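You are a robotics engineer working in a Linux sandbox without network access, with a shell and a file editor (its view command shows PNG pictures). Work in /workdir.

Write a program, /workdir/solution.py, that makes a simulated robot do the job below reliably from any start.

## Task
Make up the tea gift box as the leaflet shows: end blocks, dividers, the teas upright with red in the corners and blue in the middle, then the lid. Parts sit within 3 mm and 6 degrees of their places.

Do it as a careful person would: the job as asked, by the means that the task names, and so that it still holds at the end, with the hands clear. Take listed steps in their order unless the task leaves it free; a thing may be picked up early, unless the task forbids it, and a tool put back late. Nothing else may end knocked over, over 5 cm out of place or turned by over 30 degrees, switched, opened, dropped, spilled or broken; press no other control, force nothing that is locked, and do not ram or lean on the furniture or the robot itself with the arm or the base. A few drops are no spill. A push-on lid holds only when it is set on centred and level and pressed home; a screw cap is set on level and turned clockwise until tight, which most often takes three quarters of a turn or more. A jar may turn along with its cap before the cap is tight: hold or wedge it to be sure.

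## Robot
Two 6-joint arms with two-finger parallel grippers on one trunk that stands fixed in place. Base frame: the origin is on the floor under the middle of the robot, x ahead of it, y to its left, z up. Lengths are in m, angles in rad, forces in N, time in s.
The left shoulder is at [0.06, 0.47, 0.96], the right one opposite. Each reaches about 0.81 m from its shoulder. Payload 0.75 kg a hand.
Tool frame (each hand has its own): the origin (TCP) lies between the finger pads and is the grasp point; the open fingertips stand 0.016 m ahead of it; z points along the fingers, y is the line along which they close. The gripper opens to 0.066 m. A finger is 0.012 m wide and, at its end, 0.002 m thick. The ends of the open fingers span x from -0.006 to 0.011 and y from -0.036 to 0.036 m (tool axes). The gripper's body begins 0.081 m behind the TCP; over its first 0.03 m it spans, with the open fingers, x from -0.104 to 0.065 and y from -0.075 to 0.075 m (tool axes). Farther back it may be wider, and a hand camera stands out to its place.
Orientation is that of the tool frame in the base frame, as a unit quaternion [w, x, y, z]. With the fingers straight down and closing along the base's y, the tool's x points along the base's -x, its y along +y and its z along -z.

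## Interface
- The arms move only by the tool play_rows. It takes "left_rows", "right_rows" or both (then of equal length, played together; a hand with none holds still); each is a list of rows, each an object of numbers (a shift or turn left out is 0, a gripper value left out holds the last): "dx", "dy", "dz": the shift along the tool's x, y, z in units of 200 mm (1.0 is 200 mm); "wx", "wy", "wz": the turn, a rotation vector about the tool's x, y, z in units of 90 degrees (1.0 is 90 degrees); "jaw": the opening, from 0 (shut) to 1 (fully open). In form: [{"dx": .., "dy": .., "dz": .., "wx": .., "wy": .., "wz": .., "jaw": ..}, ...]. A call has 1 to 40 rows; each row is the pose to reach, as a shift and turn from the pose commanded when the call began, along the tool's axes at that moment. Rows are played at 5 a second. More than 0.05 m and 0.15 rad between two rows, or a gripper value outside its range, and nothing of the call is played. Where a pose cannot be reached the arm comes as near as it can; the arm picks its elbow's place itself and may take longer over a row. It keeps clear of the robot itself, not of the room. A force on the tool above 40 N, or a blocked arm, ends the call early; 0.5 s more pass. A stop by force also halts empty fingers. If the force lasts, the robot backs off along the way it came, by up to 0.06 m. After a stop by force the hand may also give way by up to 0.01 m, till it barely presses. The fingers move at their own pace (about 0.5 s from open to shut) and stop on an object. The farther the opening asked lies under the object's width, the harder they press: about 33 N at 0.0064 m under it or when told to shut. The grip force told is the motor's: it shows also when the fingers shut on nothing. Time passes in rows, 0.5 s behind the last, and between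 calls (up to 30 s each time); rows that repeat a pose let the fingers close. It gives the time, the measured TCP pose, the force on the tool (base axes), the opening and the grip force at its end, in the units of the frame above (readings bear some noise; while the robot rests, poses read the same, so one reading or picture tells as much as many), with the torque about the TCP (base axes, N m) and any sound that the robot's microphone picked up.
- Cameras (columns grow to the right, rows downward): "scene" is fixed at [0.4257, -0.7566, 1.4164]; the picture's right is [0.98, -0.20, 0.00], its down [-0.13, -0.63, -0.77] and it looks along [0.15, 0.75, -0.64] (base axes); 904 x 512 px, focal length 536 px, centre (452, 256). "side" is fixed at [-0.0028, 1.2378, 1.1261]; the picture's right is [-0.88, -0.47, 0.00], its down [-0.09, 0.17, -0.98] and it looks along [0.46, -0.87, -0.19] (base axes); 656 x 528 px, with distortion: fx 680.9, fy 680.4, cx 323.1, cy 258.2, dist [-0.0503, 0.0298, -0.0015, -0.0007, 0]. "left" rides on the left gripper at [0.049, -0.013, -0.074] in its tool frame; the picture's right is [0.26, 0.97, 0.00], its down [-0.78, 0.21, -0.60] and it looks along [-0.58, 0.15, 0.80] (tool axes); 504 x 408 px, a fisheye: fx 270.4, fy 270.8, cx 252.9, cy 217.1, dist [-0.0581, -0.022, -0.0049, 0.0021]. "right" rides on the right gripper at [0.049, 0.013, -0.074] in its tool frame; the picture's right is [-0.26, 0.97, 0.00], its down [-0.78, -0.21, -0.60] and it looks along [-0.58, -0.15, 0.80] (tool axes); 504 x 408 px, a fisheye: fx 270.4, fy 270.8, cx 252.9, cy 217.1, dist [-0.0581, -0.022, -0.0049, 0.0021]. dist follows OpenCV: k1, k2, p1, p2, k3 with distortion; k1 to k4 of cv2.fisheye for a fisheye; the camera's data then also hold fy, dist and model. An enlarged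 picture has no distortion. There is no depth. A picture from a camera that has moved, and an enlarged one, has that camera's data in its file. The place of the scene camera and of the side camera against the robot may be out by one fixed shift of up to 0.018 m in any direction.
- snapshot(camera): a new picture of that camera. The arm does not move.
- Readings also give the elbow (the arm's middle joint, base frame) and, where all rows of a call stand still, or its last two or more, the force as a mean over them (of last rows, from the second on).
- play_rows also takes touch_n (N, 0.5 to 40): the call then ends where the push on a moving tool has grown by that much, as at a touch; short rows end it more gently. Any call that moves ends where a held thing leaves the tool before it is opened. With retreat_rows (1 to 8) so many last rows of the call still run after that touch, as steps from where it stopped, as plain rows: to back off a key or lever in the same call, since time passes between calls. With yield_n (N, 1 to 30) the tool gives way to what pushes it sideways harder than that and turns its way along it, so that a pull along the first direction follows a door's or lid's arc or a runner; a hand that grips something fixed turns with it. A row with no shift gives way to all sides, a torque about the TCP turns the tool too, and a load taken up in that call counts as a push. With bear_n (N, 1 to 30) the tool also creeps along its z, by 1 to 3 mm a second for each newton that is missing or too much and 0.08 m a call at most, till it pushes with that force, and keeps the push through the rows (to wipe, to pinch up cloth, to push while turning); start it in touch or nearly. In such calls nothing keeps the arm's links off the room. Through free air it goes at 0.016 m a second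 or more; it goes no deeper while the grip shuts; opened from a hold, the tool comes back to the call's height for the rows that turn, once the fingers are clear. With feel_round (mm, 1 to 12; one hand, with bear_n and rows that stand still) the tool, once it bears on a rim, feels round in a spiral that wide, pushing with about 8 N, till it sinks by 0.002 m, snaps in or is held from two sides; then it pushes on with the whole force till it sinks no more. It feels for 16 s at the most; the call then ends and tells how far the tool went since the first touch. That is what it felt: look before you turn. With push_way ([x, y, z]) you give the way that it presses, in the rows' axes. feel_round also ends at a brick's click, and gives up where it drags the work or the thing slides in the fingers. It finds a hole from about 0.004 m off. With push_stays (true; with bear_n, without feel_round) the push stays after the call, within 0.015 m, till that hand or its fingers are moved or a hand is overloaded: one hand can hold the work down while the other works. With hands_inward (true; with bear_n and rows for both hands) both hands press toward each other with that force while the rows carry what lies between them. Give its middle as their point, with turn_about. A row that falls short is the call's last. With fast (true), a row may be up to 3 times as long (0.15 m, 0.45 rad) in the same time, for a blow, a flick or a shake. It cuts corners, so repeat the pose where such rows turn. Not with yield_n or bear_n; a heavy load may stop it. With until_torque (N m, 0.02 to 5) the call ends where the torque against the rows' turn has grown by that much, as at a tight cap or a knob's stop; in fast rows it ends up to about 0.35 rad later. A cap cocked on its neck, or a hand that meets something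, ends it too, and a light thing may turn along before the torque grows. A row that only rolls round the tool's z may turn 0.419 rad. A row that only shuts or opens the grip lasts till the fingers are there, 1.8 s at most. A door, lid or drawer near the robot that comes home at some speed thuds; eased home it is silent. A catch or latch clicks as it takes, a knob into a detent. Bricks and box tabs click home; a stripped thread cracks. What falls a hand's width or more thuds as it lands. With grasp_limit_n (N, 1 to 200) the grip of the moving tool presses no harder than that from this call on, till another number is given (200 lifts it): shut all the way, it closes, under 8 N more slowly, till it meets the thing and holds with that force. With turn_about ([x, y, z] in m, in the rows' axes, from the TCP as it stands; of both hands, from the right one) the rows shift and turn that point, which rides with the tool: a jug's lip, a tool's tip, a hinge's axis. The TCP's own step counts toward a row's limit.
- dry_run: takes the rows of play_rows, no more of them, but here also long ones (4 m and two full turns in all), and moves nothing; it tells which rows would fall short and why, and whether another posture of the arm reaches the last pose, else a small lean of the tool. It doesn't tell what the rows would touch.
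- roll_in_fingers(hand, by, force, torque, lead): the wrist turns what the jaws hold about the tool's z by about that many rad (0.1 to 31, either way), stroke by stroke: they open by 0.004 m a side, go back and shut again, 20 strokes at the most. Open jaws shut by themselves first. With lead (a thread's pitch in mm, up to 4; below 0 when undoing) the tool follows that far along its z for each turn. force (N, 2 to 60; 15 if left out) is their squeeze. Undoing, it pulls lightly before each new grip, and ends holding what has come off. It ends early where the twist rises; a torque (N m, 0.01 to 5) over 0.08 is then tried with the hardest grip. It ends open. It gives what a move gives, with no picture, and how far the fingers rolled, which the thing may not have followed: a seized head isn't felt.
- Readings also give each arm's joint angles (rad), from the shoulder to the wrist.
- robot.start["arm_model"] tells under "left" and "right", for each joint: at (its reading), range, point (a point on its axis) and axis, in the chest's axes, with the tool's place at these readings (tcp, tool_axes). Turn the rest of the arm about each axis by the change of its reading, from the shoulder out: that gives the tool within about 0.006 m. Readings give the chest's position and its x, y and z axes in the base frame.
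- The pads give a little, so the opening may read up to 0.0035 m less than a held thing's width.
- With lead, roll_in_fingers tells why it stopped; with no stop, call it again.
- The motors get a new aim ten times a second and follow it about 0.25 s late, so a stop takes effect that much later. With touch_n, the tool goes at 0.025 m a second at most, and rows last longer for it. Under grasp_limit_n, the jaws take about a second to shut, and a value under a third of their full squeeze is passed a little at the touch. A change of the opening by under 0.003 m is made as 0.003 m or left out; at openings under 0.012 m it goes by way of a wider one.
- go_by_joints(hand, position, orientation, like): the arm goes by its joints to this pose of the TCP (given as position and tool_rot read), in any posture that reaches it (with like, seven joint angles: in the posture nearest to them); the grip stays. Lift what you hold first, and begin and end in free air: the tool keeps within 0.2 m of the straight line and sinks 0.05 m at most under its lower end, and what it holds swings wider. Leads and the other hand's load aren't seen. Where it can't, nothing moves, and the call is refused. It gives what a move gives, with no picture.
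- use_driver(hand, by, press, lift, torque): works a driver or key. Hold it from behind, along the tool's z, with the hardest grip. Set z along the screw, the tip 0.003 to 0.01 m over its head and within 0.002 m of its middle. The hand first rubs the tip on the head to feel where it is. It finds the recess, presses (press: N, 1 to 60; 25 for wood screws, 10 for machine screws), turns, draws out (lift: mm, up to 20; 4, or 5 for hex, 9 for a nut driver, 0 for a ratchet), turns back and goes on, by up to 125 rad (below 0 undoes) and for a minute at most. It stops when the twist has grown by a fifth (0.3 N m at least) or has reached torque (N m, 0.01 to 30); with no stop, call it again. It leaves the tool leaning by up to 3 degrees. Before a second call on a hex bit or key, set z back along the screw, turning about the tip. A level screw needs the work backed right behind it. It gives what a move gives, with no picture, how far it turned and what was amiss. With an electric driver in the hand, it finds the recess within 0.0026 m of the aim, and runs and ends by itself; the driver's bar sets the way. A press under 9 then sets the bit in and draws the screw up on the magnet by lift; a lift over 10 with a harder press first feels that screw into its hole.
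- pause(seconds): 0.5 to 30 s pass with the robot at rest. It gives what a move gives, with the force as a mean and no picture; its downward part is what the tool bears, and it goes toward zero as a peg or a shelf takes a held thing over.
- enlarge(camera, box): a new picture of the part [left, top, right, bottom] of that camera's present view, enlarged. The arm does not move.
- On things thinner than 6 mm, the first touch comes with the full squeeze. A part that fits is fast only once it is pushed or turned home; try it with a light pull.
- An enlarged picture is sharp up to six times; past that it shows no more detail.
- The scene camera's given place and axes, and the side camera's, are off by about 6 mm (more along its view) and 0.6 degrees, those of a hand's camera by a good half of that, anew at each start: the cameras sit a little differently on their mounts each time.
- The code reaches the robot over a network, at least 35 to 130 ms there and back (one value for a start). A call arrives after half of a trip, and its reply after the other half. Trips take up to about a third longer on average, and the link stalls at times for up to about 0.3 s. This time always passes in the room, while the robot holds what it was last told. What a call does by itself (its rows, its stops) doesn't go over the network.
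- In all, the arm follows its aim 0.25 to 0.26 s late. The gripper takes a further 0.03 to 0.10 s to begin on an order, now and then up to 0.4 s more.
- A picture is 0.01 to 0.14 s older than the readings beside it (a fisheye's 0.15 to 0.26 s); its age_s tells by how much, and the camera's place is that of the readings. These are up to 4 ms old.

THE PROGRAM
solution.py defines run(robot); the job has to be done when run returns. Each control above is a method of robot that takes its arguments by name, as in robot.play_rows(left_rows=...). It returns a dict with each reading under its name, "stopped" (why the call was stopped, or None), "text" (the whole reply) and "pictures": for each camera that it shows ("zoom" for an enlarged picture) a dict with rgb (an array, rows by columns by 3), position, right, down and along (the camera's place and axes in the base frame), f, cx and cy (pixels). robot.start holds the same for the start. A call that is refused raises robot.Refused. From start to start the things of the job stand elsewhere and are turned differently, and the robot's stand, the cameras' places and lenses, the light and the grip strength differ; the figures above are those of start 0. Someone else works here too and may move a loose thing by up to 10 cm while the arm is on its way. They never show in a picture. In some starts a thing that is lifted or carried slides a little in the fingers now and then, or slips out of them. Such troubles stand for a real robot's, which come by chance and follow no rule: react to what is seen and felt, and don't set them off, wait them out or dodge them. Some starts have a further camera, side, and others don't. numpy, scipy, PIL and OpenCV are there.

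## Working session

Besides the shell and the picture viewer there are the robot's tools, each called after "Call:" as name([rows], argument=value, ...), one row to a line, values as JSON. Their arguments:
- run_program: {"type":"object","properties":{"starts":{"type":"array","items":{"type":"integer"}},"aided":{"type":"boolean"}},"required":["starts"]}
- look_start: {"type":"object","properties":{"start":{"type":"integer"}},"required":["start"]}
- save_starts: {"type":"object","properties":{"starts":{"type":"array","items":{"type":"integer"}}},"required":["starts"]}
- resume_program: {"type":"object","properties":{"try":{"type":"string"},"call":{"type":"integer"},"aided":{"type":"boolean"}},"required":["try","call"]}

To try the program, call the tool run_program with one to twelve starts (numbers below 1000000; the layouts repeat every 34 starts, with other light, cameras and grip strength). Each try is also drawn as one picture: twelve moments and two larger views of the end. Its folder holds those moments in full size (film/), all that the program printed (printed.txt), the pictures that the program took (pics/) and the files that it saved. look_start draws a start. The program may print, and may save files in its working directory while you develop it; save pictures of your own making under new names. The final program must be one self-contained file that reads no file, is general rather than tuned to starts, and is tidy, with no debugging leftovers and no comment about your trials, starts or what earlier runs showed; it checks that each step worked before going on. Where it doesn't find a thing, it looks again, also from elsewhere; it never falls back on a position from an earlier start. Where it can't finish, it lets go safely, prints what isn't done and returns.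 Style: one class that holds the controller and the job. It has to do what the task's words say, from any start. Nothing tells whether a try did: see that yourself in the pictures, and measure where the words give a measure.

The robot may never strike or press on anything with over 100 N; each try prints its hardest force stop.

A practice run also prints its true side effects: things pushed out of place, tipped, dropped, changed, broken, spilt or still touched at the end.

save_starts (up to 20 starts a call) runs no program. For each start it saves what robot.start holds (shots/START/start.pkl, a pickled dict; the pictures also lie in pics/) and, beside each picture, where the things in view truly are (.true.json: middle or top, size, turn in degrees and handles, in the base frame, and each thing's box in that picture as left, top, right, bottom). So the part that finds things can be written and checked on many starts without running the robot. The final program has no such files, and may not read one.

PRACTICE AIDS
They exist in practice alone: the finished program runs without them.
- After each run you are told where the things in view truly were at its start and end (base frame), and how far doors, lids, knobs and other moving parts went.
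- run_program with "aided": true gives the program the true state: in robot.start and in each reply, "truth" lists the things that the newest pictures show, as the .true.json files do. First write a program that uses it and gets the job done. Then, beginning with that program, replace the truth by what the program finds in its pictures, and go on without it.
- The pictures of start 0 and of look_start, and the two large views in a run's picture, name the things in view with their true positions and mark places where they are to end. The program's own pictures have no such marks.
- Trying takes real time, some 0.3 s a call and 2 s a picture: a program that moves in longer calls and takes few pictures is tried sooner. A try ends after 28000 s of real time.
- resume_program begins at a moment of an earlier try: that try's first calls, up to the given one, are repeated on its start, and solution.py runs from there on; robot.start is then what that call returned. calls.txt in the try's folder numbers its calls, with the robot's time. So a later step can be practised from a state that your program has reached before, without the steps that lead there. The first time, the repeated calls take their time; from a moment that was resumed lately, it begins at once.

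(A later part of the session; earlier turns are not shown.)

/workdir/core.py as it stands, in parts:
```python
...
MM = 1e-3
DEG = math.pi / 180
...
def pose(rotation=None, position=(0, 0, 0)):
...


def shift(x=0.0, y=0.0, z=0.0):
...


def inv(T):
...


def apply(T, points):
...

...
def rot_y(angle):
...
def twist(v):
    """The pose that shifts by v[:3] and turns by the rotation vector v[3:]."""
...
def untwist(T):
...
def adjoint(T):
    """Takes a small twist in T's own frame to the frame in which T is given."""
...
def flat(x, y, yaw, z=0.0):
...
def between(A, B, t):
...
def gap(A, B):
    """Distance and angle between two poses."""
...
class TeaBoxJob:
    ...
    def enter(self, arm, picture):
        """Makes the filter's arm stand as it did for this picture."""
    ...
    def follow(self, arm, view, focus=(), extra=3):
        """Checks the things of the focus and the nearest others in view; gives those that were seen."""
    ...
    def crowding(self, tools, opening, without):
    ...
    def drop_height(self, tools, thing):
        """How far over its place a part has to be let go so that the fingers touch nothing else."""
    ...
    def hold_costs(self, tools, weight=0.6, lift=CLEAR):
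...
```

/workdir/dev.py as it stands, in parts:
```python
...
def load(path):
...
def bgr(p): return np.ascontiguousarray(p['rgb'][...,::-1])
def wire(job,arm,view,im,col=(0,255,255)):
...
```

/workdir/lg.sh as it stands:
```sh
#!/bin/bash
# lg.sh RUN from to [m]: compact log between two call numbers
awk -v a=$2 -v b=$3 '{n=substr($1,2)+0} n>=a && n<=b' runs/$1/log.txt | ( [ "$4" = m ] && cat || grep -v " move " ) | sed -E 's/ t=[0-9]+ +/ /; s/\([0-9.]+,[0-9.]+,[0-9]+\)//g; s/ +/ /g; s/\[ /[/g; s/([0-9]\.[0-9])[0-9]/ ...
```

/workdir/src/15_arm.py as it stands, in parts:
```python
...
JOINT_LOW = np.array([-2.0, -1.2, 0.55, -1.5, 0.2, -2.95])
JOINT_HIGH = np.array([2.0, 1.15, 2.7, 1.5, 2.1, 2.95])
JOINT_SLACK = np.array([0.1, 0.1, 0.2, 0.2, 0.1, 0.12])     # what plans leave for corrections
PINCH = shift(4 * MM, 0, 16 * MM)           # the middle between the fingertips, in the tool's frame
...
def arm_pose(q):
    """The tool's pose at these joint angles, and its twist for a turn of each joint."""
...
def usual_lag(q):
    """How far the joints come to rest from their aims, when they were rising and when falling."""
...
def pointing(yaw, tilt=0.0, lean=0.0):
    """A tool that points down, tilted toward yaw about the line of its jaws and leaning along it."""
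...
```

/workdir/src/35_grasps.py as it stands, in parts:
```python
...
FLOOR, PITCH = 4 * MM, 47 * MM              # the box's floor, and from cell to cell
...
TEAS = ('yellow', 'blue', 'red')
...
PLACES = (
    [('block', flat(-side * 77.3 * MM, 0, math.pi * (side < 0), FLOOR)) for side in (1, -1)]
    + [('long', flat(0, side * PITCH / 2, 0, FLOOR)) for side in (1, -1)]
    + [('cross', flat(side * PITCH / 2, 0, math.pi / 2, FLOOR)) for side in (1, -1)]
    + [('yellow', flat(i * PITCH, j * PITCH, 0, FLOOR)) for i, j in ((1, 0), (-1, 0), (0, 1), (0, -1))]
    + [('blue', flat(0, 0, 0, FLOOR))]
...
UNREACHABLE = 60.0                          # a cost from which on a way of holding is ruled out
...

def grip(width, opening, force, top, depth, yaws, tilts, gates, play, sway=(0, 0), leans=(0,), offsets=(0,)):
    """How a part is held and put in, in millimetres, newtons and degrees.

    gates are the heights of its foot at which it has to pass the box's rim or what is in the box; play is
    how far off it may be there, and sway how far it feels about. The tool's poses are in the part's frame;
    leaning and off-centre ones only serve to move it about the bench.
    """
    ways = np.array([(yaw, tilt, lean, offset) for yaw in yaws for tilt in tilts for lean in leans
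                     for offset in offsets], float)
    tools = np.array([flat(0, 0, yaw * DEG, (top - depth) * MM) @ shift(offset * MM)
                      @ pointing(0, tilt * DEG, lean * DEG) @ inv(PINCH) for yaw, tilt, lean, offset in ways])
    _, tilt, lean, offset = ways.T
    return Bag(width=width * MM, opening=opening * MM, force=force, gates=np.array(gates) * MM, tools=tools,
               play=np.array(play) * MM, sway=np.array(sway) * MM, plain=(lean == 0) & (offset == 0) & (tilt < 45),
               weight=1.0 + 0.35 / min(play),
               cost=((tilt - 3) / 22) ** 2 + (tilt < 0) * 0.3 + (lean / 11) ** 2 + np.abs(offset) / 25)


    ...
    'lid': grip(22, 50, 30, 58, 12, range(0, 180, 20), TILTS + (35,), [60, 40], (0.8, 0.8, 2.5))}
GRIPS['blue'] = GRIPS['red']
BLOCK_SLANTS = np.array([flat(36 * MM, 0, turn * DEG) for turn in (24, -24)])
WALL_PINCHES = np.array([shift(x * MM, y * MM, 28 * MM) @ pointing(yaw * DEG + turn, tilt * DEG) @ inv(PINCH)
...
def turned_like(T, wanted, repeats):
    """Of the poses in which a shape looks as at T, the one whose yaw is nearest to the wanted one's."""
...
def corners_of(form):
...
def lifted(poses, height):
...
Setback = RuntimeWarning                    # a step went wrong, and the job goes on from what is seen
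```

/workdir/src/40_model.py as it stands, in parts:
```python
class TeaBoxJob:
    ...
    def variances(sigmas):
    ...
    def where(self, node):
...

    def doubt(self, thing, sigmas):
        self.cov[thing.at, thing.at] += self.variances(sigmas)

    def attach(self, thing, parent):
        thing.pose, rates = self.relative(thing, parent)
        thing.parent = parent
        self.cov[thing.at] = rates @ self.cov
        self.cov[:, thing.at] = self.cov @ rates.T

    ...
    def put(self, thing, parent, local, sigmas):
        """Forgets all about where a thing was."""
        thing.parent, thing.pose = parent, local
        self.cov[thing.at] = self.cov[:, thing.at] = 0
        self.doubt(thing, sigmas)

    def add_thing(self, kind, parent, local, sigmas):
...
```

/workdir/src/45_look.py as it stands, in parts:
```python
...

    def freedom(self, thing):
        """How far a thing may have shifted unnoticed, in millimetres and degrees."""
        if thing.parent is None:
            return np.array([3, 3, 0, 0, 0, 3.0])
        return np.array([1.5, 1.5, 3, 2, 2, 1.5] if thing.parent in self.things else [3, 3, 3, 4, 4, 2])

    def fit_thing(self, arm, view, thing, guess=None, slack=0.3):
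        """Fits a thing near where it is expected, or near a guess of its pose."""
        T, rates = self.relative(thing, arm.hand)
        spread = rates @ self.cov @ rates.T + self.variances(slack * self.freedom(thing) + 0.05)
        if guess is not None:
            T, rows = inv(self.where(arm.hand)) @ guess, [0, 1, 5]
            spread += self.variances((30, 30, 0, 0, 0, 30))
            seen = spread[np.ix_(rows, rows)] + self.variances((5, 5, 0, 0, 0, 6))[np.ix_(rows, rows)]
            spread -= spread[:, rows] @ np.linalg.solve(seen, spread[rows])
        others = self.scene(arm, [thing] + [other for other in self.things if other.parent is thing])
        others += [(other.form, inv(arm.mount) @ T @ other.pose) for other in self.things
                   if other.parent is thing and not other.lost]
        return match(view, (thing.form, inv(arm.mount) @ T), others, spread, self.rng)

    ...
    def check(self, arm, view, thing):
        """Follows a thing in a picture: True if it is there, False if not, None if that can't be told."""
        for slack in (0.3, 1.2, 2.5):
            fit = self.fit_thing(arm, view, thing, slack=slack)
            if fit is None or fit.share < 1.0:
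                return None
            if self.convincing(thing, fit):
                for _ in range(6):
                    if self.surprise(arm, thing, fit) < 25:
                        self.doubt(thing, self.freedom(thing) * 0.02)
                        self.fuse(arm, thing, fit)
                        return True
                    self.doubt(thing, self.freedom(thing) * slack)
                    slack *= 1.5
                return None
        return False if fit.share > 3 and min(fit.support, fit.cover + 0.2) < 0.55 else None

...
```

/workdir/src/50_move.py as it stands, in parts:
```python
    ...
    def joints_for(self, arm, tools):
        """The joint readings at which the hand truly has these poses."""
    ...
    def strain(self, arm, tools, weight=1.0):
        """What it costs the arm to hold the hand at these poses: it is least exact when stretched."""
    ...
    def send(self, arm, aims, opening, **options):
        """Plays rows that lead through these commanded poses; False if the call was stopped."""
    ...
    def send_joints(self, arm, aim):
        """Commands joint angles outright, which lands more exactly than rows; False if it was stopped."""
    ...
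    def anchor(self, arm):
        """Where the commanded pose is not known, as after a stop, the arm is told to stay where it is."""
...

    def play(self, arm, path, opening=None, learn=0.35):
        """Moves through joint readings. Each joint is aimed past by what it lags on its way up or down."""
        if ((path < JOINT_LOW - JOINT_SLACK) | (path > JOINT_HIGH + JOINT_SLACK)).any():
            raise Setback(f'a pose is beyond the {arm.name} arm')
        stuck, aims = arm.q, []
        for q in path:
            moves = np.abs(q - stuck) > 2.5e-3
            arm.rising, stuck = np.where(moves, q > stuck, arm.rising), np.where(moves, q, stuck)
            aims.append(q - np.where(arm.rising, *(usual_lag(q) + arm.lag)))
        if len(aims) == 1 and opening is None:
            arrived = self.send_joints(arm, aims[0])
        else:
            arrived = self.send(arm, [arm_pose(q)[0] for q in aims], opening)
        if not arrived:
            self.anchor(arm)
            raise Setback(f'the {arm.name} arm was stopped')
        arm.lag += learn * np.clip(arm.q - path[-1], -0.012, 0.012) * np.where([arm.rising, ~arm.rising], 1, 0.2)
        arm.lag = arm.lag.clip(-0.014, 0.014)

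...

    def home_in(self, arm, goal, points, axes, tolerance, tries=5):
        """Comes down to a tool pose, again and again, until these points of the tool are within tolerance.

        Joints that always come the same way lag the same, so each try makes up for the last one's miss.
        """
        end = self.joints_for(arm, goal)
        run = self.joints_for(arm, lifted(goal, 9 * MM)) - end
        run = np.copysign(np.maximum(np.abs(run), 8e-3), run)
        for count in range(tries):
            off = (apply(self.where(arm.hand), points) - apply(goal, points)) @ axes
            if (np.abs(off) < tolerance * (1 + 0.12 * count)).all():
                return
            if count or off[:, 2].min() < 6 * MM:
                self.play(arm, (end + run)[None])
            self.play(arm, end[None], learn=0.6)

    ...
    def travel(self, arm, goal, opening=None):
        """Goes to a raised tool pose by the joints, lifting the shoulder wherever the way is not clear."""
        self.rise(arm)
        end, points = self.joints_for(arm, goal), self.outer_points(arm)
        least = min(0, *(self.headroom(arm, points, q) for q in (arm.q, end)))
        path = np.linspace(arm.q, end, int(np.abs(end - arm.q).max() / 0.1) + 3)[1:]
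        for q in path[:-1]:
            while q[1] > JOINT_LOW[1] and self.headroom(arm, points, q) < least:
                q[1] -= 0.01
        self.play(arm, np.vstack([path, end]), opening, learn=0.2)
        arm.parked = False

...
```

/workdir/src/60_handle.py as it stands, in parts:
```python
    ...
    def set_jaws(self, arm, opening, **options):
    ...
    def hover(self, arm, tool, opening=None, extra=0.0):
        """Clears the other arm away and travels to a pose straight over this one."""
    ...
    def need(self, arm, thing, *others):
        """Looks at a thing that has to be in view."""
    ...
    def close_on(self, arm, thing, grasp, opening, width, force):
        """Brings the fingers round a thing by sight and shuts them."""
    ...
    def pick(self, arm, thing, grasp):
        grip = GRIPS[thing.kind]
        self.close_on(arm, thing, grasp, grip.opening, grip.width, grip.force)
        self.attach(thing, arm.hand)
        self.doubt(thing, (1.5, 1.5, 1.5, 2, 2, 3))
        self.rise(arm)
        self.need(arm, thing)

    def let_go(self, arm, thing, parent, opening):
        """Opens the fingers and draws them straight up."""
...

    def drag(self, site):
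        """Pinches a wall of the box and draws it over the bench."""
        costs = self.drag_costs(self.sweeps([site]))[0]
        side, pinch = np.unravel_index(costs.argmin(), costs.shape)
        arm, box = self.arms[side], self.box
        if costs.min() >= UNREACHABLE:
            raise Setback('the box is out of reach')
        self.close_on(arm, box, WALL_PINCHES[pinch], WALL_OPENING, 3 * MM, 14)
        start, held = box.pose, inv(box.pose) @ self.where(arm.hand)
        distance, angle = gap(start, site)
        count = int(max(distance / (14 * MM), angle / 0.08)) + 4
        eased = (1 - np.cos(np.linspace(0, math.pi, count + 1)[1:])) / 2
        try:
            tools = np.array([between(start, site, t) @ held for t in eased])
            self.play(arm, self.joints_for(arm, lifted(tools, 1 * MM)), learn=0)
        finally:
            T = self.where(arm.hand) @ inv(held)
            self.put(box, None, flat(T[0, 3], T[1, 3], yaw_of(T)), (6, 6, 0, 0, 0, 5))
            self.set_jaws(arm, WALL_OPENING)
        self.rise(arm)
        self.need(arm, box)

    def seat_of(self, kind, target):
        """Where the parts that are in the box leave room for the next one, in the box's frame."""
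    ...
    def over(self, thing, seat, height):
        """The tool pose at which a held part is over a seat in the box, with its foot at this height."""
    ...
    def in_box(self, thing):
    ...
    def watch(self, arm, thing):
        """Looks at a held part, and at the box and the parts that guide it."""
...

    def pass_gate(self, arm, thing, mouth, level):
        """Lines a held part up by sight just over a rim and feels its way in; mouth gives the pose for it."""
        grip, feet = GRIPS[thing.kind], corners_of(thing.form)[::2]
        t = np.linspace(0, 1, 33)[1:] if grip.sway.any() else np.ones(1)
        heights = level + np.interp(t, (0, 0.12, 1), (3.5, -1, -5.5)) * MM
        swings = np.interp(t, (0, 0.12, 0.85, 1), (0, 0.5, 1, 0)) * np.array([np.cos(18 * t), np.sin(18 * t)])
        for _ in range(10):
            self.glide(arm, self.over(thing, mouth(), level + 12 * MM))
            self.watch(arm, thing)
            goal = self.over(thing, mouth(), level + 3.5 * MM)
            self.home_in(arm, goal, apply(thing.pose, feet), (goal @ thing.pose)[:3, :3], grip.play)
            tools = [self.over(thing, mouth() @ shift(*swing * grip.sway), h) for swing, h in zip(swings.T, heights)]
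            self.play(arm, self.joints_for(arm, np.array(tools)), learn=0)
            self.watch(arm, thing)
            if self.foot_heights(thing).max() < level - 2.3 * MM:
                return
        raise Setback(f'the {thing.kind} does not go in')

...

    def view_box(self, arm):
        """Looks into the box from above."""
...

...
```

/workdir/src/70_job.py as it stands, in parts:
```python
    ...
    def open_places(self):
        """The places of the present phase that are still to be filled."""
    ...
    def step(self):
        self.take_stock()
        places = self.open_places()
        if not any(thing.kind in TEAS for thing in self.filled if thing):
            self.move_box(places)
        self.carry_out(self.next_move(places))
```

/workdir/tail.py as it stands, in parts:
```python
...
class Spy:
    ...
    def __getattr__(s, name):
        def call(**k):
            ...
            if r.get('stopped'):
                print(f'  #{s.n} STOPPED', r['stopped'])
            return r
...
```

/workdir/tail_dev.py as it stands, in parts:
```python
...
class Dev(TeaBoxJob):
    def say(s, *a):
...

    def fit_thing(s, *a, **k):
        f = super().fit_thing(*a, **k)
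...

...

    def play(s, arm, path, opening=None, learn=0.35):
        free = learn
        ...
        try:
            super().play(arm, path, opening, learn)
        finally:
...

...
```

```bash
cd /workdir; ./lg.sh 018_start30 44 61 m; echo; ./lg.sh 018_start7 99 112 m; echo; ./lg.sh 018_start20 134 140 m; echo; ./lg.sh 018_start4 180 186 m
```

```text
#44 look r blo box | H [-0.5 -0.1 2.1 1.3 0.0 0.1] S [36.9 0.7 29.5 0.0 -0. -23.9]
#44 GATE block 40 pecks 1 calls 5
#45 move r 1 L0 miss [-0.9 0.0 -0. ] F [1.7, 2.0, 5.0] 
#46 move r 4 L0 miss [-1.3 1.1 1.4] F [4.6, 7.1, -5.5] 
#47 look r blo box | H [-0.5 -0.1 2.2 1.2 0.0 0.1] S [36.1 -0.1 22.6 0.0 -0.1 -0.3 ]
#48 move r 5 L0.3 miss [-1.4 1.0 0.1] F [13.9, 17.7, -6.1] 
#49 look r blo box | H [-0.5 -0.1 2.2 1.3 0.1 0.1] S [8.1 0.8 6.6 -0.0 0.2 0.2]
#50 move r 4 L0 miss [-1.5 1.6 0.8] F [12.2, 15.5, -5.5] 
#51 look r blo box | H [-0.5 -0.1 2.2 1.2 0.1 0.1] S [-0.2 1.1 5.7 0.0 -0.3 0.1]
#52 move r 2 L0 miss [-2.1 0.5 3.0] F [-1.2, -0.8, 10.9] 
#53 look r blo box | H [-0.6 -0.1 2.2 1.2 -0.1 0.0] S [0.0 1.2 1.8 -0.3 -0.2 0.1]
#54 move r 2 L0 miss [1.1 4.3 4.7] F [-11.7, -12.0, 6.5] 
#55 look r blo box | H [-0.6 -0.5 2.4 3.1 -0.7 -0.1 ] S [1.1 -0.7 2.1 -1.1 1.2 -0.1]
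#56 move r 3 L0 miss [0.6 3.3 6.7] F [9.6, 13.2, 0.6] 
#57 look r blo box | H [-0.8 -0.6 2.7 3.0 -1.5 -0.5] S [1.7 -1.0 2.3 -1.1 -0.4 -0.4]
#58 jaws r 29 -> 29.1 0.0
#59 move r 2 L0.3 miss [-0.6 -0.0 1.2] F [0.5, 1.5, -8.6] 
#60 move r 1 L0.3 miss [0.6 1.0 1.5] F [-0.9, 1.1, -7.5] 
#61 move r 8 L0.2 miss [1.2 -0.8 2.5] F [-0.3, 0.4, -6.6] 

#99 look r blo box blo yel | H [1.1 -0.0 2.2 1.4 0.5 -0.3] S [36.1 1.4 29.4 0.0 -0.1 24.3]
#99 GATE block 40 pecks 1 calls 5
#100 move r 1 L0 miss [0.4 -0.2 0.3] F [2.6, 2.9, 4.4] 
#101 move r 4 L0 miss [0.3 -0.6 -0.9] F [-9.4, -14.2, 1.0] 
#102 look r blo box blo red | H [1.1 -0.1 2.2 1.4 0.5 -0.3] S [34.3 -0.6 20.1 0.1 0.2 -0.1]
#103 move r 4 L0.3 miss [-0.0 0.6 0.9] F [10.4, 14.1, -6.4] 
#104 look r blo box red | H [1.1 -0.0 2.3 1.4 0.4 -0.3] S [7.3 1.0 6.4 -0.3 0.1 -0.0]
#105 move r 4 L0 miss [0.4 1.3 1.2] F [9.6, 14.3, -5.9] 
#106 look r blo box? red red | H [1.1 -0.1 2.3 1.3 0.4 -0.3] S [-1.1 1.0 5.9 -0.2 -0.4 0.0]
#107 move r 2 L0 miss [0.5 2.6 1.8] F [-7.4, -10.1, 3.9] 
#108 look r blo box? | H [1.1 -0.0 2.3 1.3 0.4 -0.2] S [1.2 1.3 0.6 -0.0 -0.2 0.1]
#109 jaws r 29 -> 29.0 0.1
#110 move r 1 L0.3 miss [0.6 0.8 1.1] F [-0.5, -0.2, -7.4] 
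#111 move r 1 L0.3 miss [-0.0 0.2 0.3] F [0.5, 0.2, -9.2] 
#112 move r 5 L0.2 miss [-0.7 0.7 -2.5] F [-12.1, -12.7, -2.0] 

#134 move r 1 L0.6 miss [0.0 -0.4 -0.3] F [1.5, 0.5, 9.0] 
#135 move r 32 L0 miss [-1.4 2.1 -0.0] F [-0.4, -0.2, 4.7] 
#136 look r lon box blo blo* lon lid | H [2.3 -0.2 1.7 -0.0 4.6 -0.3] S [0.6 1.1 49.0 0.1 -2.1 0.4]
#136 GATE long 60 pecks 1 calls 11
#137 move r 9 L0 miss [4.5 5.0 18.9] F [-12.9, -11.5, 27.2] 
#138 look r lon* box* blo blo lon lid | H [1.6 -2.3 2.2 -2.9 7.8 -1.6] S [-1.6 1.8 27.2 -3.6 -4.4 -1.4]
#140 move r 8 L0 miss [7.2 9.5 28.3] F [1.5, 1.8, -0.6] 
#140 SETBACK the right arm was stopped

#180 move l 3 L0.3 miss [0.7 -0.4 0.8] F [1.1, -0.8, -8.3] 
#181 look l cro rac lid | H [-0.5 -0.6 0.5 4.4 0.5 -0.4 ] S [-218.9 -197.6 76.5 4.9 0.6 20.9]
#182 move l 17 L0.2 miss [-0.4 2.5 -1.9] F [-15.7, 16.0, -0.9] 
#183 look l box cro* lon blo | H [-6.4 2.0 -7.8 6.2 8.3 -1.0] S [-2.1 -6.4 66.2 1.1 -7.6 -0.8 ]
#184 move l 2 L0.3 miss [-1.4 -0.0 -1.9] F [-15.0, 17.5, 0.1] 
#185 look l cro box lon lon blo cro | H [-12.4 2.1 -9.7 6.3 15.3 -1.1] S [-1.5 -2.4 42.6 -0.2 -7.1 -0.3]
#185 move l 1 L0.3 miss [2.8 -7.0 -0.9] F [-15.0, 17.5, 0.1] 
#185 SETBACK a pose is beyond the left arm
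```

```bash
cd /workdir; ./lg.sh 018_start20 120 134; python t_a.py 018_start20 136 138; ./lg.sh 018_start4 173 181 m
```

```text
#121 jaws r 0 -> 1.7 32.8
#123 look r lon rac cro | H [-0.2 -0.2 2.0 -0.0 1.1 0.2] S [202.4 32.0 80.2 -3.2 -0.8 2.3]
#125 look r box lon blo lon | H [-0.1 -0.2 1.9 -0.0 1.1 0.1] S [-2.7 1.9 77.2 -0.5 -0.1 0.1]
#127 look r lon box* blo blo lon lid | H [0.7 -0.3 2.6 -0.0 2.9 0.3] S [-0.0 0.2 70.2 -0.2 -2.0 0.9]
136 block [-77.     0.36   4.62   0.22   0.32   0.55] [0.45 0.28 0.43 0.33 0.39 0.37]
136 block [  74.15   -0.36    7.23    1.45    3.13 -177.66] [0.43 1.44 3.19 1.5  0.18 0.16]
136 long [ -0.52 -23.17   4.27  -0.    -0.63 179.9 ] [0.46 0.2  0.48 0.29 0.39 0.18]
138 block [-77.25   0.34   5.08   0.41   0.41   0.54] [0.41 0.25 0.34 0.27 0.34 0.33]
138 block [  73.63   -0.14    9.55    1.1     2.33 -177.51] [0.31 1.42 1.16 1.46 0.14 0.12]
138 long [  -0.64  -23.09    4.72    0.16    0.81 -179.97] [0.39 0.16 0.35 0.21 0.31 0.14]
(504, 504, 3)
#173 look l box blo blo lon lon cro!NO** red 
#173 VIEW blo [1. 0.7 0.3 0. -0.1 -0. ] | blo [-0.9 -0.9 0.8 -0.1 0.1 0.1] | lon [2.1 0.2 0.3 0.2 0.1 -0.1] | lon [2.1 0.2 0.9 0.1 0.3 -0.2] | cro [-0.7 1.6 0. 0. 0. -0.4]
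#173 TRUE groove [-77.3 0.3 32. ] y0 t0 | groove [76.9 0.6 32. ] y-0 t0 | long d [0.4 -23.4 22. ] y-0 t0 | long d [1.5 24.1 22. ] y-0 t0 | cross [-22.5 -0.1 22. ] y-0 t0
#173 DONE cross [-0.7 1.5 0. 0. 0. -0.3]
#173 STEP 5
#173 MOVE cross left place 4 cost 1.3 tilt 7 [0.3 0.3]
#174 move l 14 L0.2 miss [0.2 -0.0 -1.4 ] F [9.0, -5.0, -4.7] 
#175 look l cro rac lid box 
#176 move l 1 L0.7 miss [0.5 -0.6 1.5] F [1.9, -0.6, 5.3] 
#177 look l cro rac lid 
#178 move l 1 L0.6 miss [-0. 0.0 0.5] F [2.3, 0.5, 4.9] 
#179 jaws l 0 -> 2.0 27.1
#180 move l 3 L0.3 miss [0.7 -0.4 0.8] F [1.1, -0.8, -8.3] 
#181 look l cro rac lid | H [-0.5 -0.6 0.5 4.4 0.5 -0.4 ] S [-218.9 -197.6 76.5 4.9 0.6 20.9]
```

View /workdir/v/a.png

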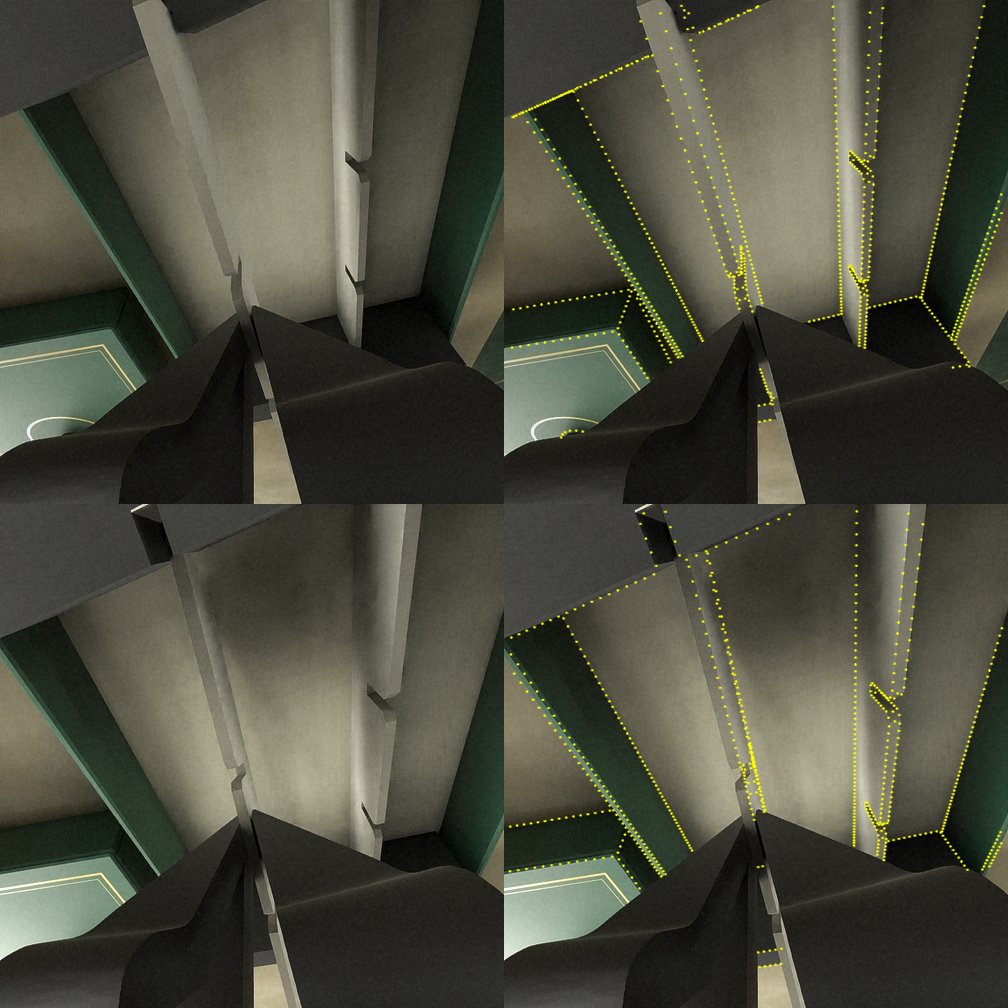

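```bash
cd /workdir; cat > t_a.py <<'E'
from dev import *
run=sys.argv[1]; ims=[]; S=float(os.environ.get('S',0.7))
for n in sys.argv[2:]:
    job,d=load(f'runs/{run}/st/look{int(n):04d}.pkl')
    arm=[a for a in job.arms if a.name==d['arm']][0]
    view=job.enter(arm,d['picture']); im=bgr(d['picture'])
    raw=im.copy()
    job.follow(arm,view,[t for t in job.things if t.parent is arm.hand]+[job.box]+[t for t in job.filled if t],3)
    cv2.putText(raw,n,(5,20),0,.7,(0,0,255),2)
    ims.append(cv2.resize(np.vstack([raw,wire(job,arm,view,im)]),None,fx=S,fy=S,interpolation=cv2.INTER_AREA))
cv2.imwrite('v/a.png',np.hstack(ims))
E
S=0.8 python t_a.py 018_start4 177 181 183 185
```

```text
(no output)
```

View /workdir/v/a.png

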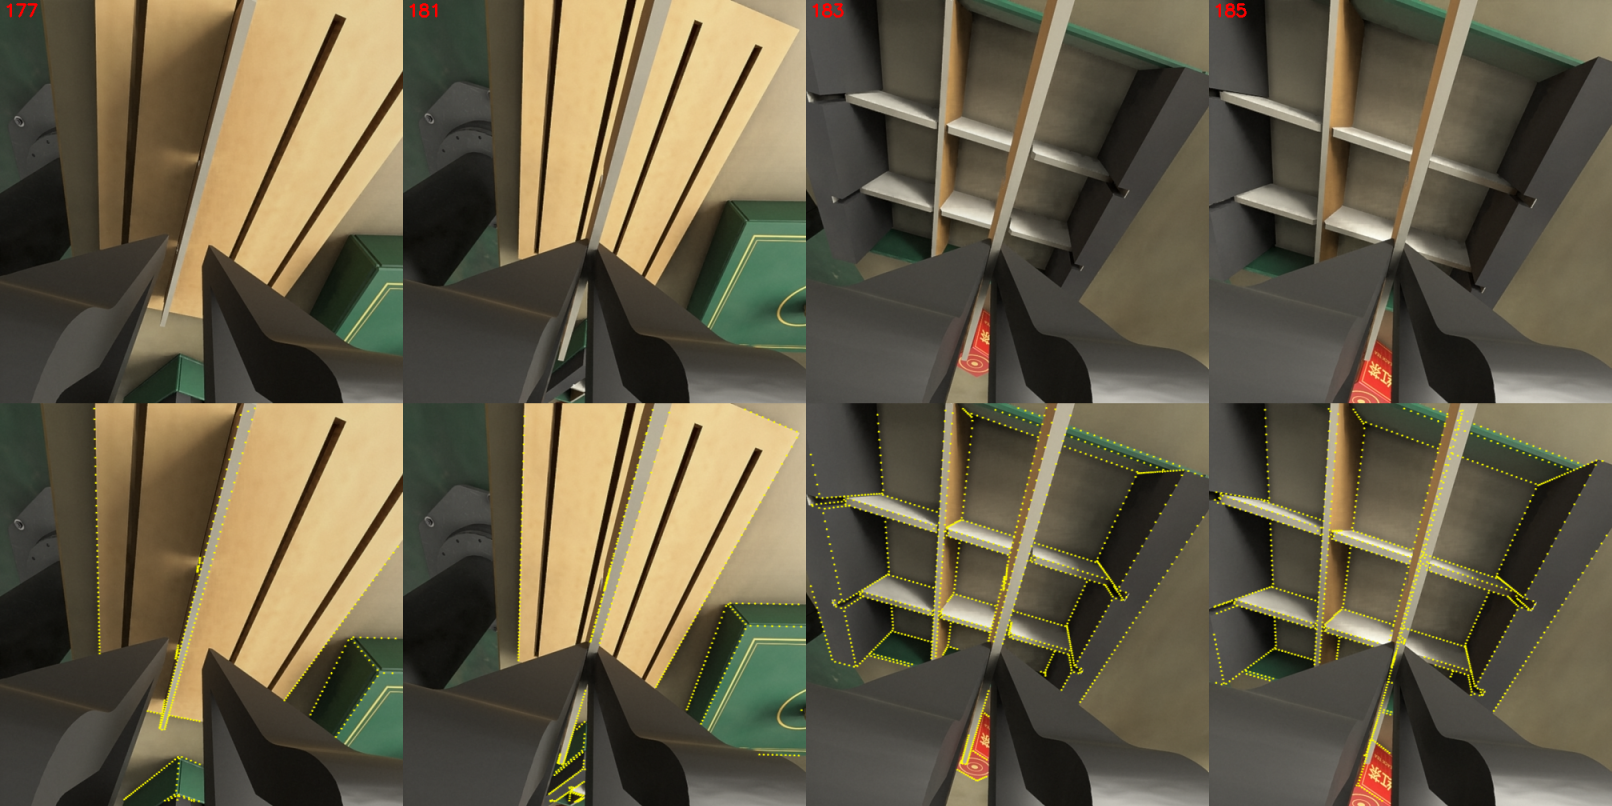

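```bash
cd /workdir; cat > ed.py <<'E'
def sub(path,a,b,cnt=1):
    path='/workdir/'+path; s=open(path).read(); assert s.count(a)>=1,(path,a); open(path,'w').write(s.replace(a,b) if cnt==0 else s.replace(a,b,cnt))
def cut(path,a,b,new):
    path='/workdir/'+path; s=open(path).read(); i=s.index(a); j=len(s) if b is None else s.index(b,i+1); open(path,'w').write(s[:i]+new+s[j:])
E
python - <<'E'
from ed import *
cut('src/45_look.py','    def freedom(','    def fit_thing(','''    def freedom(self, thing):
        """The covariance of the twist by which a thing may have shifted unnoticed."""
        if thing.parent is None:
            return self.variances((3, 3, 0, 0, 0, 3))
        if thing.parent in self.things:
            return self.variances((1.5, 1.5, 2, 1.5, 1.5, 1.5))
        carry = adjoint(inv(thing.pose) @ PINCH)
        return carry @ self.variances((2, 0.3, 2.5, 1.2, 5, 2 if len(thing.form.drums) else 0.5)) @ carry.T

    def loosen(self, thing, share):
        self.cov[thing.at, thing.at] += share ** 2 * self.freedom(thing)

''')
sub('src/45_look.py',"self.variances(slack * self.freedom(thing) + 0.05)","slack ** 2 * self.freedom(thing) + self.variances([0.05] * 6)")
sub('src/45_look.py',"self.doubt(thing, self.freedom(thing) * 0.02)","self.loosen(thing, 0.02)")
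sub('src/45_look.py',"self.doubt(thing, self.freedom(thing) * slack)","self.loosen(thing, slack)")
cut('src/40_model.py','    def doubt(','    def attach(','')
sub('src/40_model.py',"        self.doubt(thing, sigmas)\n","        self.cov[thing.at, thing.at] = self.variances(sigmas)\n")

cut('src/35_grasps.py','def grip(',"GRIPS['blue']",'''def grip(width, opening, force, top, depth, yaws, tilts, weight, leans=(0,), offsets=(0,)):
    """How a part is held, in millimetres, newtons and degrees; weight is how much exactness it needs.

    The tool's poses are in the part's frame; leaning and off-centre ones only serve to move it about the bench.
    """
    ways = np.array([(yaw, tilt, lean, offset) for yaw in yaws for tilt in tilts for lean in leans
                     for offset in offsets], float)
    tools = np.array([flat(0, 0, yaw * DEG, (top - depth) * MM) @ shift(offset * MM)
                      @ pointing(0, tilt * DEG, lean * DEG) @ inv(PINCH) for yaw, tilt, lean, offset in ways])
    _, tilt, lean, offset = ways.T
    return Bag(width=width * MM, opening=opening * MM, force=force, tools=tools, weight=weight,
               plain=(lean == 0) & (offset == 0) & (tilt < 45),
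               cost=((tilt - 3) / 22) ** 2 + (tilt < 0) * 0.3 + (lean / 11) ** 2 + np.abs(offset) / 25)


def gate(level, play, aside=0.0, pitch=0.0, sway=0.0):
    """A rim or a gap that a part has to pass on its way in, in millimetres and degrees.

    level is the height of the middle of its foot there, play how far off it may be along its axes. It is held
    aside along its length and pitched, and the wrist sways it about to feel for the gap.
    """
    return Bag(level=level * MM, play=np.array(play) * MM, sway=sway * DEG,
               offset=pose(rot_y(pitch * DEG), (aside * MM, 0, 0)))


TILTS = (-20, -10, 0, 7, 14, 21, 28)
FAR_TILTS = TILTS + (35, 42, 49)
GRIPS = {'block': grip(16, 36, 26, 56, 12, (90, -90), FAR_TILTS, 1.2, (0, -15, 15, -28, 28), (0, -30, -52)),
         'long': grip(3, 16, 30, 36, 11, (0,), TILTS, 2.0),
         'cross': grip(3, 16, 30, 36, 10, (0,), TILTS, 1.4),
         'red': grip(41, 62, 10, 52.5, 10, (0,), FAR_TILTS, 1.4, (0, -18, 18), (0, -9)),
         'yellow': grip(41, 62, 10, 52.5, 10, (0,), FAR_TILTS, 1.4),
         'lid': grip(22, 50, 30, 58, 12, range(0, 180, 20), TILTS + (35,), 1.5)}
''')
sub('src/35_grasps.py',"BLOCK_SLANTS =","""GATES = {'block': [gate(40, (4, 3, 3))],
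         'long': [gate(67.2, (1.2, 1.0, 2), pitch=-5, sway=2.2), gate(54.3, (4, 4, 7), aside=-1.5, pitch=-5, sway=2.2)],
         'cross': [gate(40, (0.9, 0.9, 2))],
         **dict.fromkeys(TEAS + ('lid',), [gate(60, (1.5, 1.5, 3)), gate(40, (0.8, 0.8, 2.5))])}
BLOCK_SLANTS =""")

cut('src/50_move.py','    def play(','    def home_in(','''    def play(self, arm, path, learn=0.35, opening=None, **options):
        """Moves through joint readings. Each joint is aimed past by what it lags on its way up or down.

        The lags are learnt from moves through free air. Only a move that is given touch_n may be stopped.
        """
        if ((path < JOINT_LOW - JOINT_SLACK) | (path > JOINT_HIGH + JOINT_SLACK)).any():
            raise Setback(f'a pose is beyond the {arm.name} arm')
        stuck, aims = arm.q, []
        for q in path:
            moves = np.abs(q - stuck) > 2.5e-3
            arm.rising, stuck = np.where(moves, q > stuck, arm.rising), np.where(moves, q, stuck)
            aims.append(q - np.where(arm.rising, *(usual_lag(q) + arm.lag)))
        if len(aims) == 1 and opening is None and not options:
            arrived = self.send_joints(arm, aims[0])
        else:
            arrived = self.send(arm, [arm_pose(q)[0] for q in aims], opening, **options)
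        if arrived:
            miss = np.clip(arm.q - path[-1], -0.012, 0.012) * np.where([arm.rising, ~arm.rising], 1, 0.2)
            arm.lag = np.clip(arm.lag + learn * miss, -0.014, 0.014)
        else:
            self.anchor(arm)
            if not options:
                raise Setback(f'the {arm.name} arm was stopped')

    def glide(self, arm, goal, step=25 * MM, learn=0.35, **options):
        """Goes straight to a tool pose."""
        start = self.where(arm.hand)
        distance, angle = gap(start, goal)
        count = int(max(distance / step, angle / 0.12)) + 1
        poses = np.array([between(start, goal, (k + 1) / count) for k in range(count)])
        self.play(arm, self.joints_for(arm, poses), learn, **options)

''')
sub('src/50_move.py',"self.play(arm, np.vstack([path, end]), opening, learn=0.2)","self.play(arm, np.vstack([path, end]), 0.2, opening)")

sub('src/60_handle.py',"""        self.attach(thing, arm.hand)
        self.doubt(thing, (1.5, 1.5, 1.5, 2, 2, 3))
""","""        off = untwist(inv(PINCH) @ inv(self.where(arm.hand)) @ self.where(thing) @ grasp @ PINCH)
        kept = (1, 0, 1, 0, 1, len(thing.form.drums))
        self.put(thing, arm.hand, PINCH @ twist(off * kept) @ inv(grasp @ PINCH), (0.8, 0.2, 0.8, 0.5, 0.5, 0.3))
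        self.loosen(thing, 0.3)
""")
cut('src/60_handle.py','    def pass_gate(','    def view_box(','''    def has_reached(self, thing, seat, height, margin):
        """Whether no corner of a held part's foot is more than a margin over where it was to go."""
        feet = corners_of(thing.form)[::2]
        wanted = apply(lifted(seat, height - seat[2, 3]), feet)
        return (apply(self.in_box(thing), feet) - wanted)[:, 2].max() < margin

    def pass_gate(self, arm, thing, target, gate):
        """Lines a held part up by sight just over a gap and feels its way in; False if it is held up."""
        def mouth():
            return self.seat_of(thing.kind, target) @ gate.offset

        self.glide(arm, self.over(thing, mouth(), gate.level + (8 if gate.sway else 12) * MM))
        self.watch(arm, thing)
        goal = self.over(thing, mouth(), gate.level + 3.5 * MM)
        self.home_in(arm, goal, apply(thing.pose, corners_of(thing.form)[::2]), (goal @ thing.pose)[:3, :3], gate.play)
        t = np.linspace(0, 1, 41)[1:] if gate.sway else np.ones(1)
        heights = gate.level + np.interp(t, (0, 1), (2.5, -5.5)) * MM
        path = self.joints_for(arm, np.array([self.over(thing, mouth(), height) for height in heights]))
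        path[:, 5] += gate.sway * np.sin(8 * math.pi * t)
        self.play(arm, path, learn=0)
        self.loosen(thing, 0.3)
        self.watch(arm, thing)
        return self.has_reached(thing, mouth(), heights[-1], 3.2 * MM)

    def sink(self, arm, thing, seat, height):
        """Lowers a part that has found its way in; False if it is held up."""
        start = self.in_box(thing)[2, 3]
        for level in np.linspace(start, height, int(abs(start - height) / (19 * MM)) + 2)[1:]:
            self.glide(arm, self.over(thing, seat, level), step=4 * MM, learn=0, touch_n=14)
            self.loosen(thing, 0.2)
            self.watch(arm, thing)
            if not self.has_reached(thing, seat, level, 5 * MM):
                return False
        return True

    def fit_block(self, arm, thing, target):
        """Turns a block that is between the box's sides square to them, and pushes it up to the end wall."""
        self.glide(arm, self.over(thing, self.in_box(thing), 27 * MM), learn=0)
        self.glide(arm, self.over(thing, target @ shift(34 * MM), 25 * MM), learn=0)
        self.watch(arm, thing)
        self.glide(arm, self.over(thing, target @ shift(7 * MM), FLOOR + 6 * MM), step=8 * MM, learn=0.3)
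        self.watch(arm, thing)
        self.glide(arm, self.over(thing, target @ shift(-6 * MM), FLOOR + 5 * MM), step=3 * MM, learn=0)
        self.watch(arm, thing)
        return self.has_reached(thing, target, FLOOR, 10 * MM)

    def work_in(self, arm, thing, target):
        """Takes a held part through its gates and down to its place; False if it is held up on the way."""
        kind, rest, slant = thing.kind, target[2, 3], np.eye(4)
        if kind == 'block':
            slant = min(BLOCK_SLANTS, key=lambda slant: self.strain(arm, self.over(thing, target @ slant, 0.06)))
        self.hover(arm, self.over(thing, target @ slant, 0.0))
        self.need(arm, self.box, thing)
        for gate in GATES[kind]:
            inward = shift(-0.03 * target[0, 3] * (kind in TEAS and gate is GATES[kind][0]))
            if not any(self.pass_gate(arm, thing, inward @ target @ slant, gate) for _ in range(4)):
                return False
        if kind == 'block':
            return self.fit_block(arm, thing, target)
        drop = self.drop_height(self.over(thing, target, rest)[None], thing)[0] if kind in TEAS else 0.0
        return self.sink(arm, thing, target, rest + min(drop, 20 * MM) + (-3 if kind == 'lid' else 1) * MM)

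    def insert(self, arm, thing, index, target):
        """Puts a held part in its place in the box and lets it go."""
        if not any(self.work_in(arm, thing, target) for _ in range(3)):
            raise Setback(f'the {thing.kind} does not go in')
        self.let_go(arm, thing, self.box, GRIPS[thing.kind].width + (7 if thing.kind in TEAS else 13) * MM)
        self.put(thing, self.box, turned_like(target, thing.pose, thing.form.repeats), (1.2, 1.2, 0.6, 0.6, 0.6, 1.2))
        self.filled[index] = thing
        self.view_box(arm)

    def snug(self, index):
        """Pinches a block and the wall behind it together."""
        block, grip = self.filled[index], GRIPS['block']
        grasps = PLACES[index][1] @ shift(-1 * MM, 0, -20 * MM) @ grip.tools[grip.plain]
        tools = self.where(self.box) @ grasps
        costs = self.hold_costs(tools[None])[:, 0] + self.crowding(tools, 38 * MM, [block]) + grip.cost[grip.plain]
        side, best = np.unravel_index((costs + UNREACHABLE * self.busy()[:, None]).argmin(), costs.shape)
        if costs[side, best] < UNREACHABLE:
            arm = self.arms[side]
            self.close_on(arm, self.box, grasps[best], 38 * MM, 18.5 * MM, 10)
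            self.set_jaws(arm, 34 * MM)
            self.put(block, self.box, PLACES[index][1], (0.7, 1.2, 0.4, 0.4, 0.4, 0.5))
            self.loosen(self.box, 1.0)
            self.view_box(arm)

    def busy(self):
        return np.array([any(thing.parent is arm.hand for thing in self.things) for arm in self.arms])

''')
sub('src/70_job.py',"""        places = self.open_places()
        if not any""","""        places = self.open_places()
        for index, block in enumerate(self.filled[:2]):
            if block and places[0] in (2, 3):
                if apply(inv(PLACES[index][1]) @ block.pose, [(0, -0.068, 0), (0, 0.068, 0)])[:, 0].max() > 1.5 * MM:
                    self.snug(index)
        if not any""")
cut('tail_dev.py','    def pass_gate(','    def drag(','''    def pass_gate(s, arm, thing, target, gate):
        n = s.robot.n
        r = super().pass_gate(arm, thing, target, gate)
        s.say('GATE', thing.kind, f'{gate.level * 1e3:.0f}', 'ok' if r else 'BLOCKED', f'calls {s.robot.n - n}')
        return r

    def sink(s, arm, thing, seat, height):
        r = super().sink(arm, thing, seat, height)
        s.say('SINK', thing.kind, f'{height * 1e3:.0f}', 'ok' if r else 'BLOCKED')
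        return r

    def snug(s, index):
        s.say('SNUG', index)
        super().snug(index)

''')
sub('tail_dev.py',"def play(s, arm, path, opening=None, learn=0.35):","def play(s, arm, path, learn=0.35, opening=None, **k):")
sub('tail_dev.py',"super().play(arm, path, opening, learn)","super().play(arm, path, learn, opening, **k)")
sub('tail_dev.py',"""                print(f'  #{s.n} STOPPED', r['stopped'])""","""                print(f'#{s.n} t=0 STOPPED', r['stopped'][:90], file=open('log.txt', 'a'))""")
E
python build.py tail.py tail_dev.py; grep -n "doubt(" src/*.py
```

```text
Traceback (most recent call last):
  File "<stdin>", line 218, in <module>
  File "/workdir/ed.py", line 2, in sub
    path='/workdir/'+path; s=open(path).read(); assert s.count(a)>=1,(path,a); open(path,'w').write(s.replace(a,b) if cnt==0 else s.replace(a,b,cnt))
                                                       ^^^^^^^^^^^^^
AssertionError: ('/workdir/tail_dev.py', "                print(f'  #{s.n} STOPPED', r['stopped'])")
```

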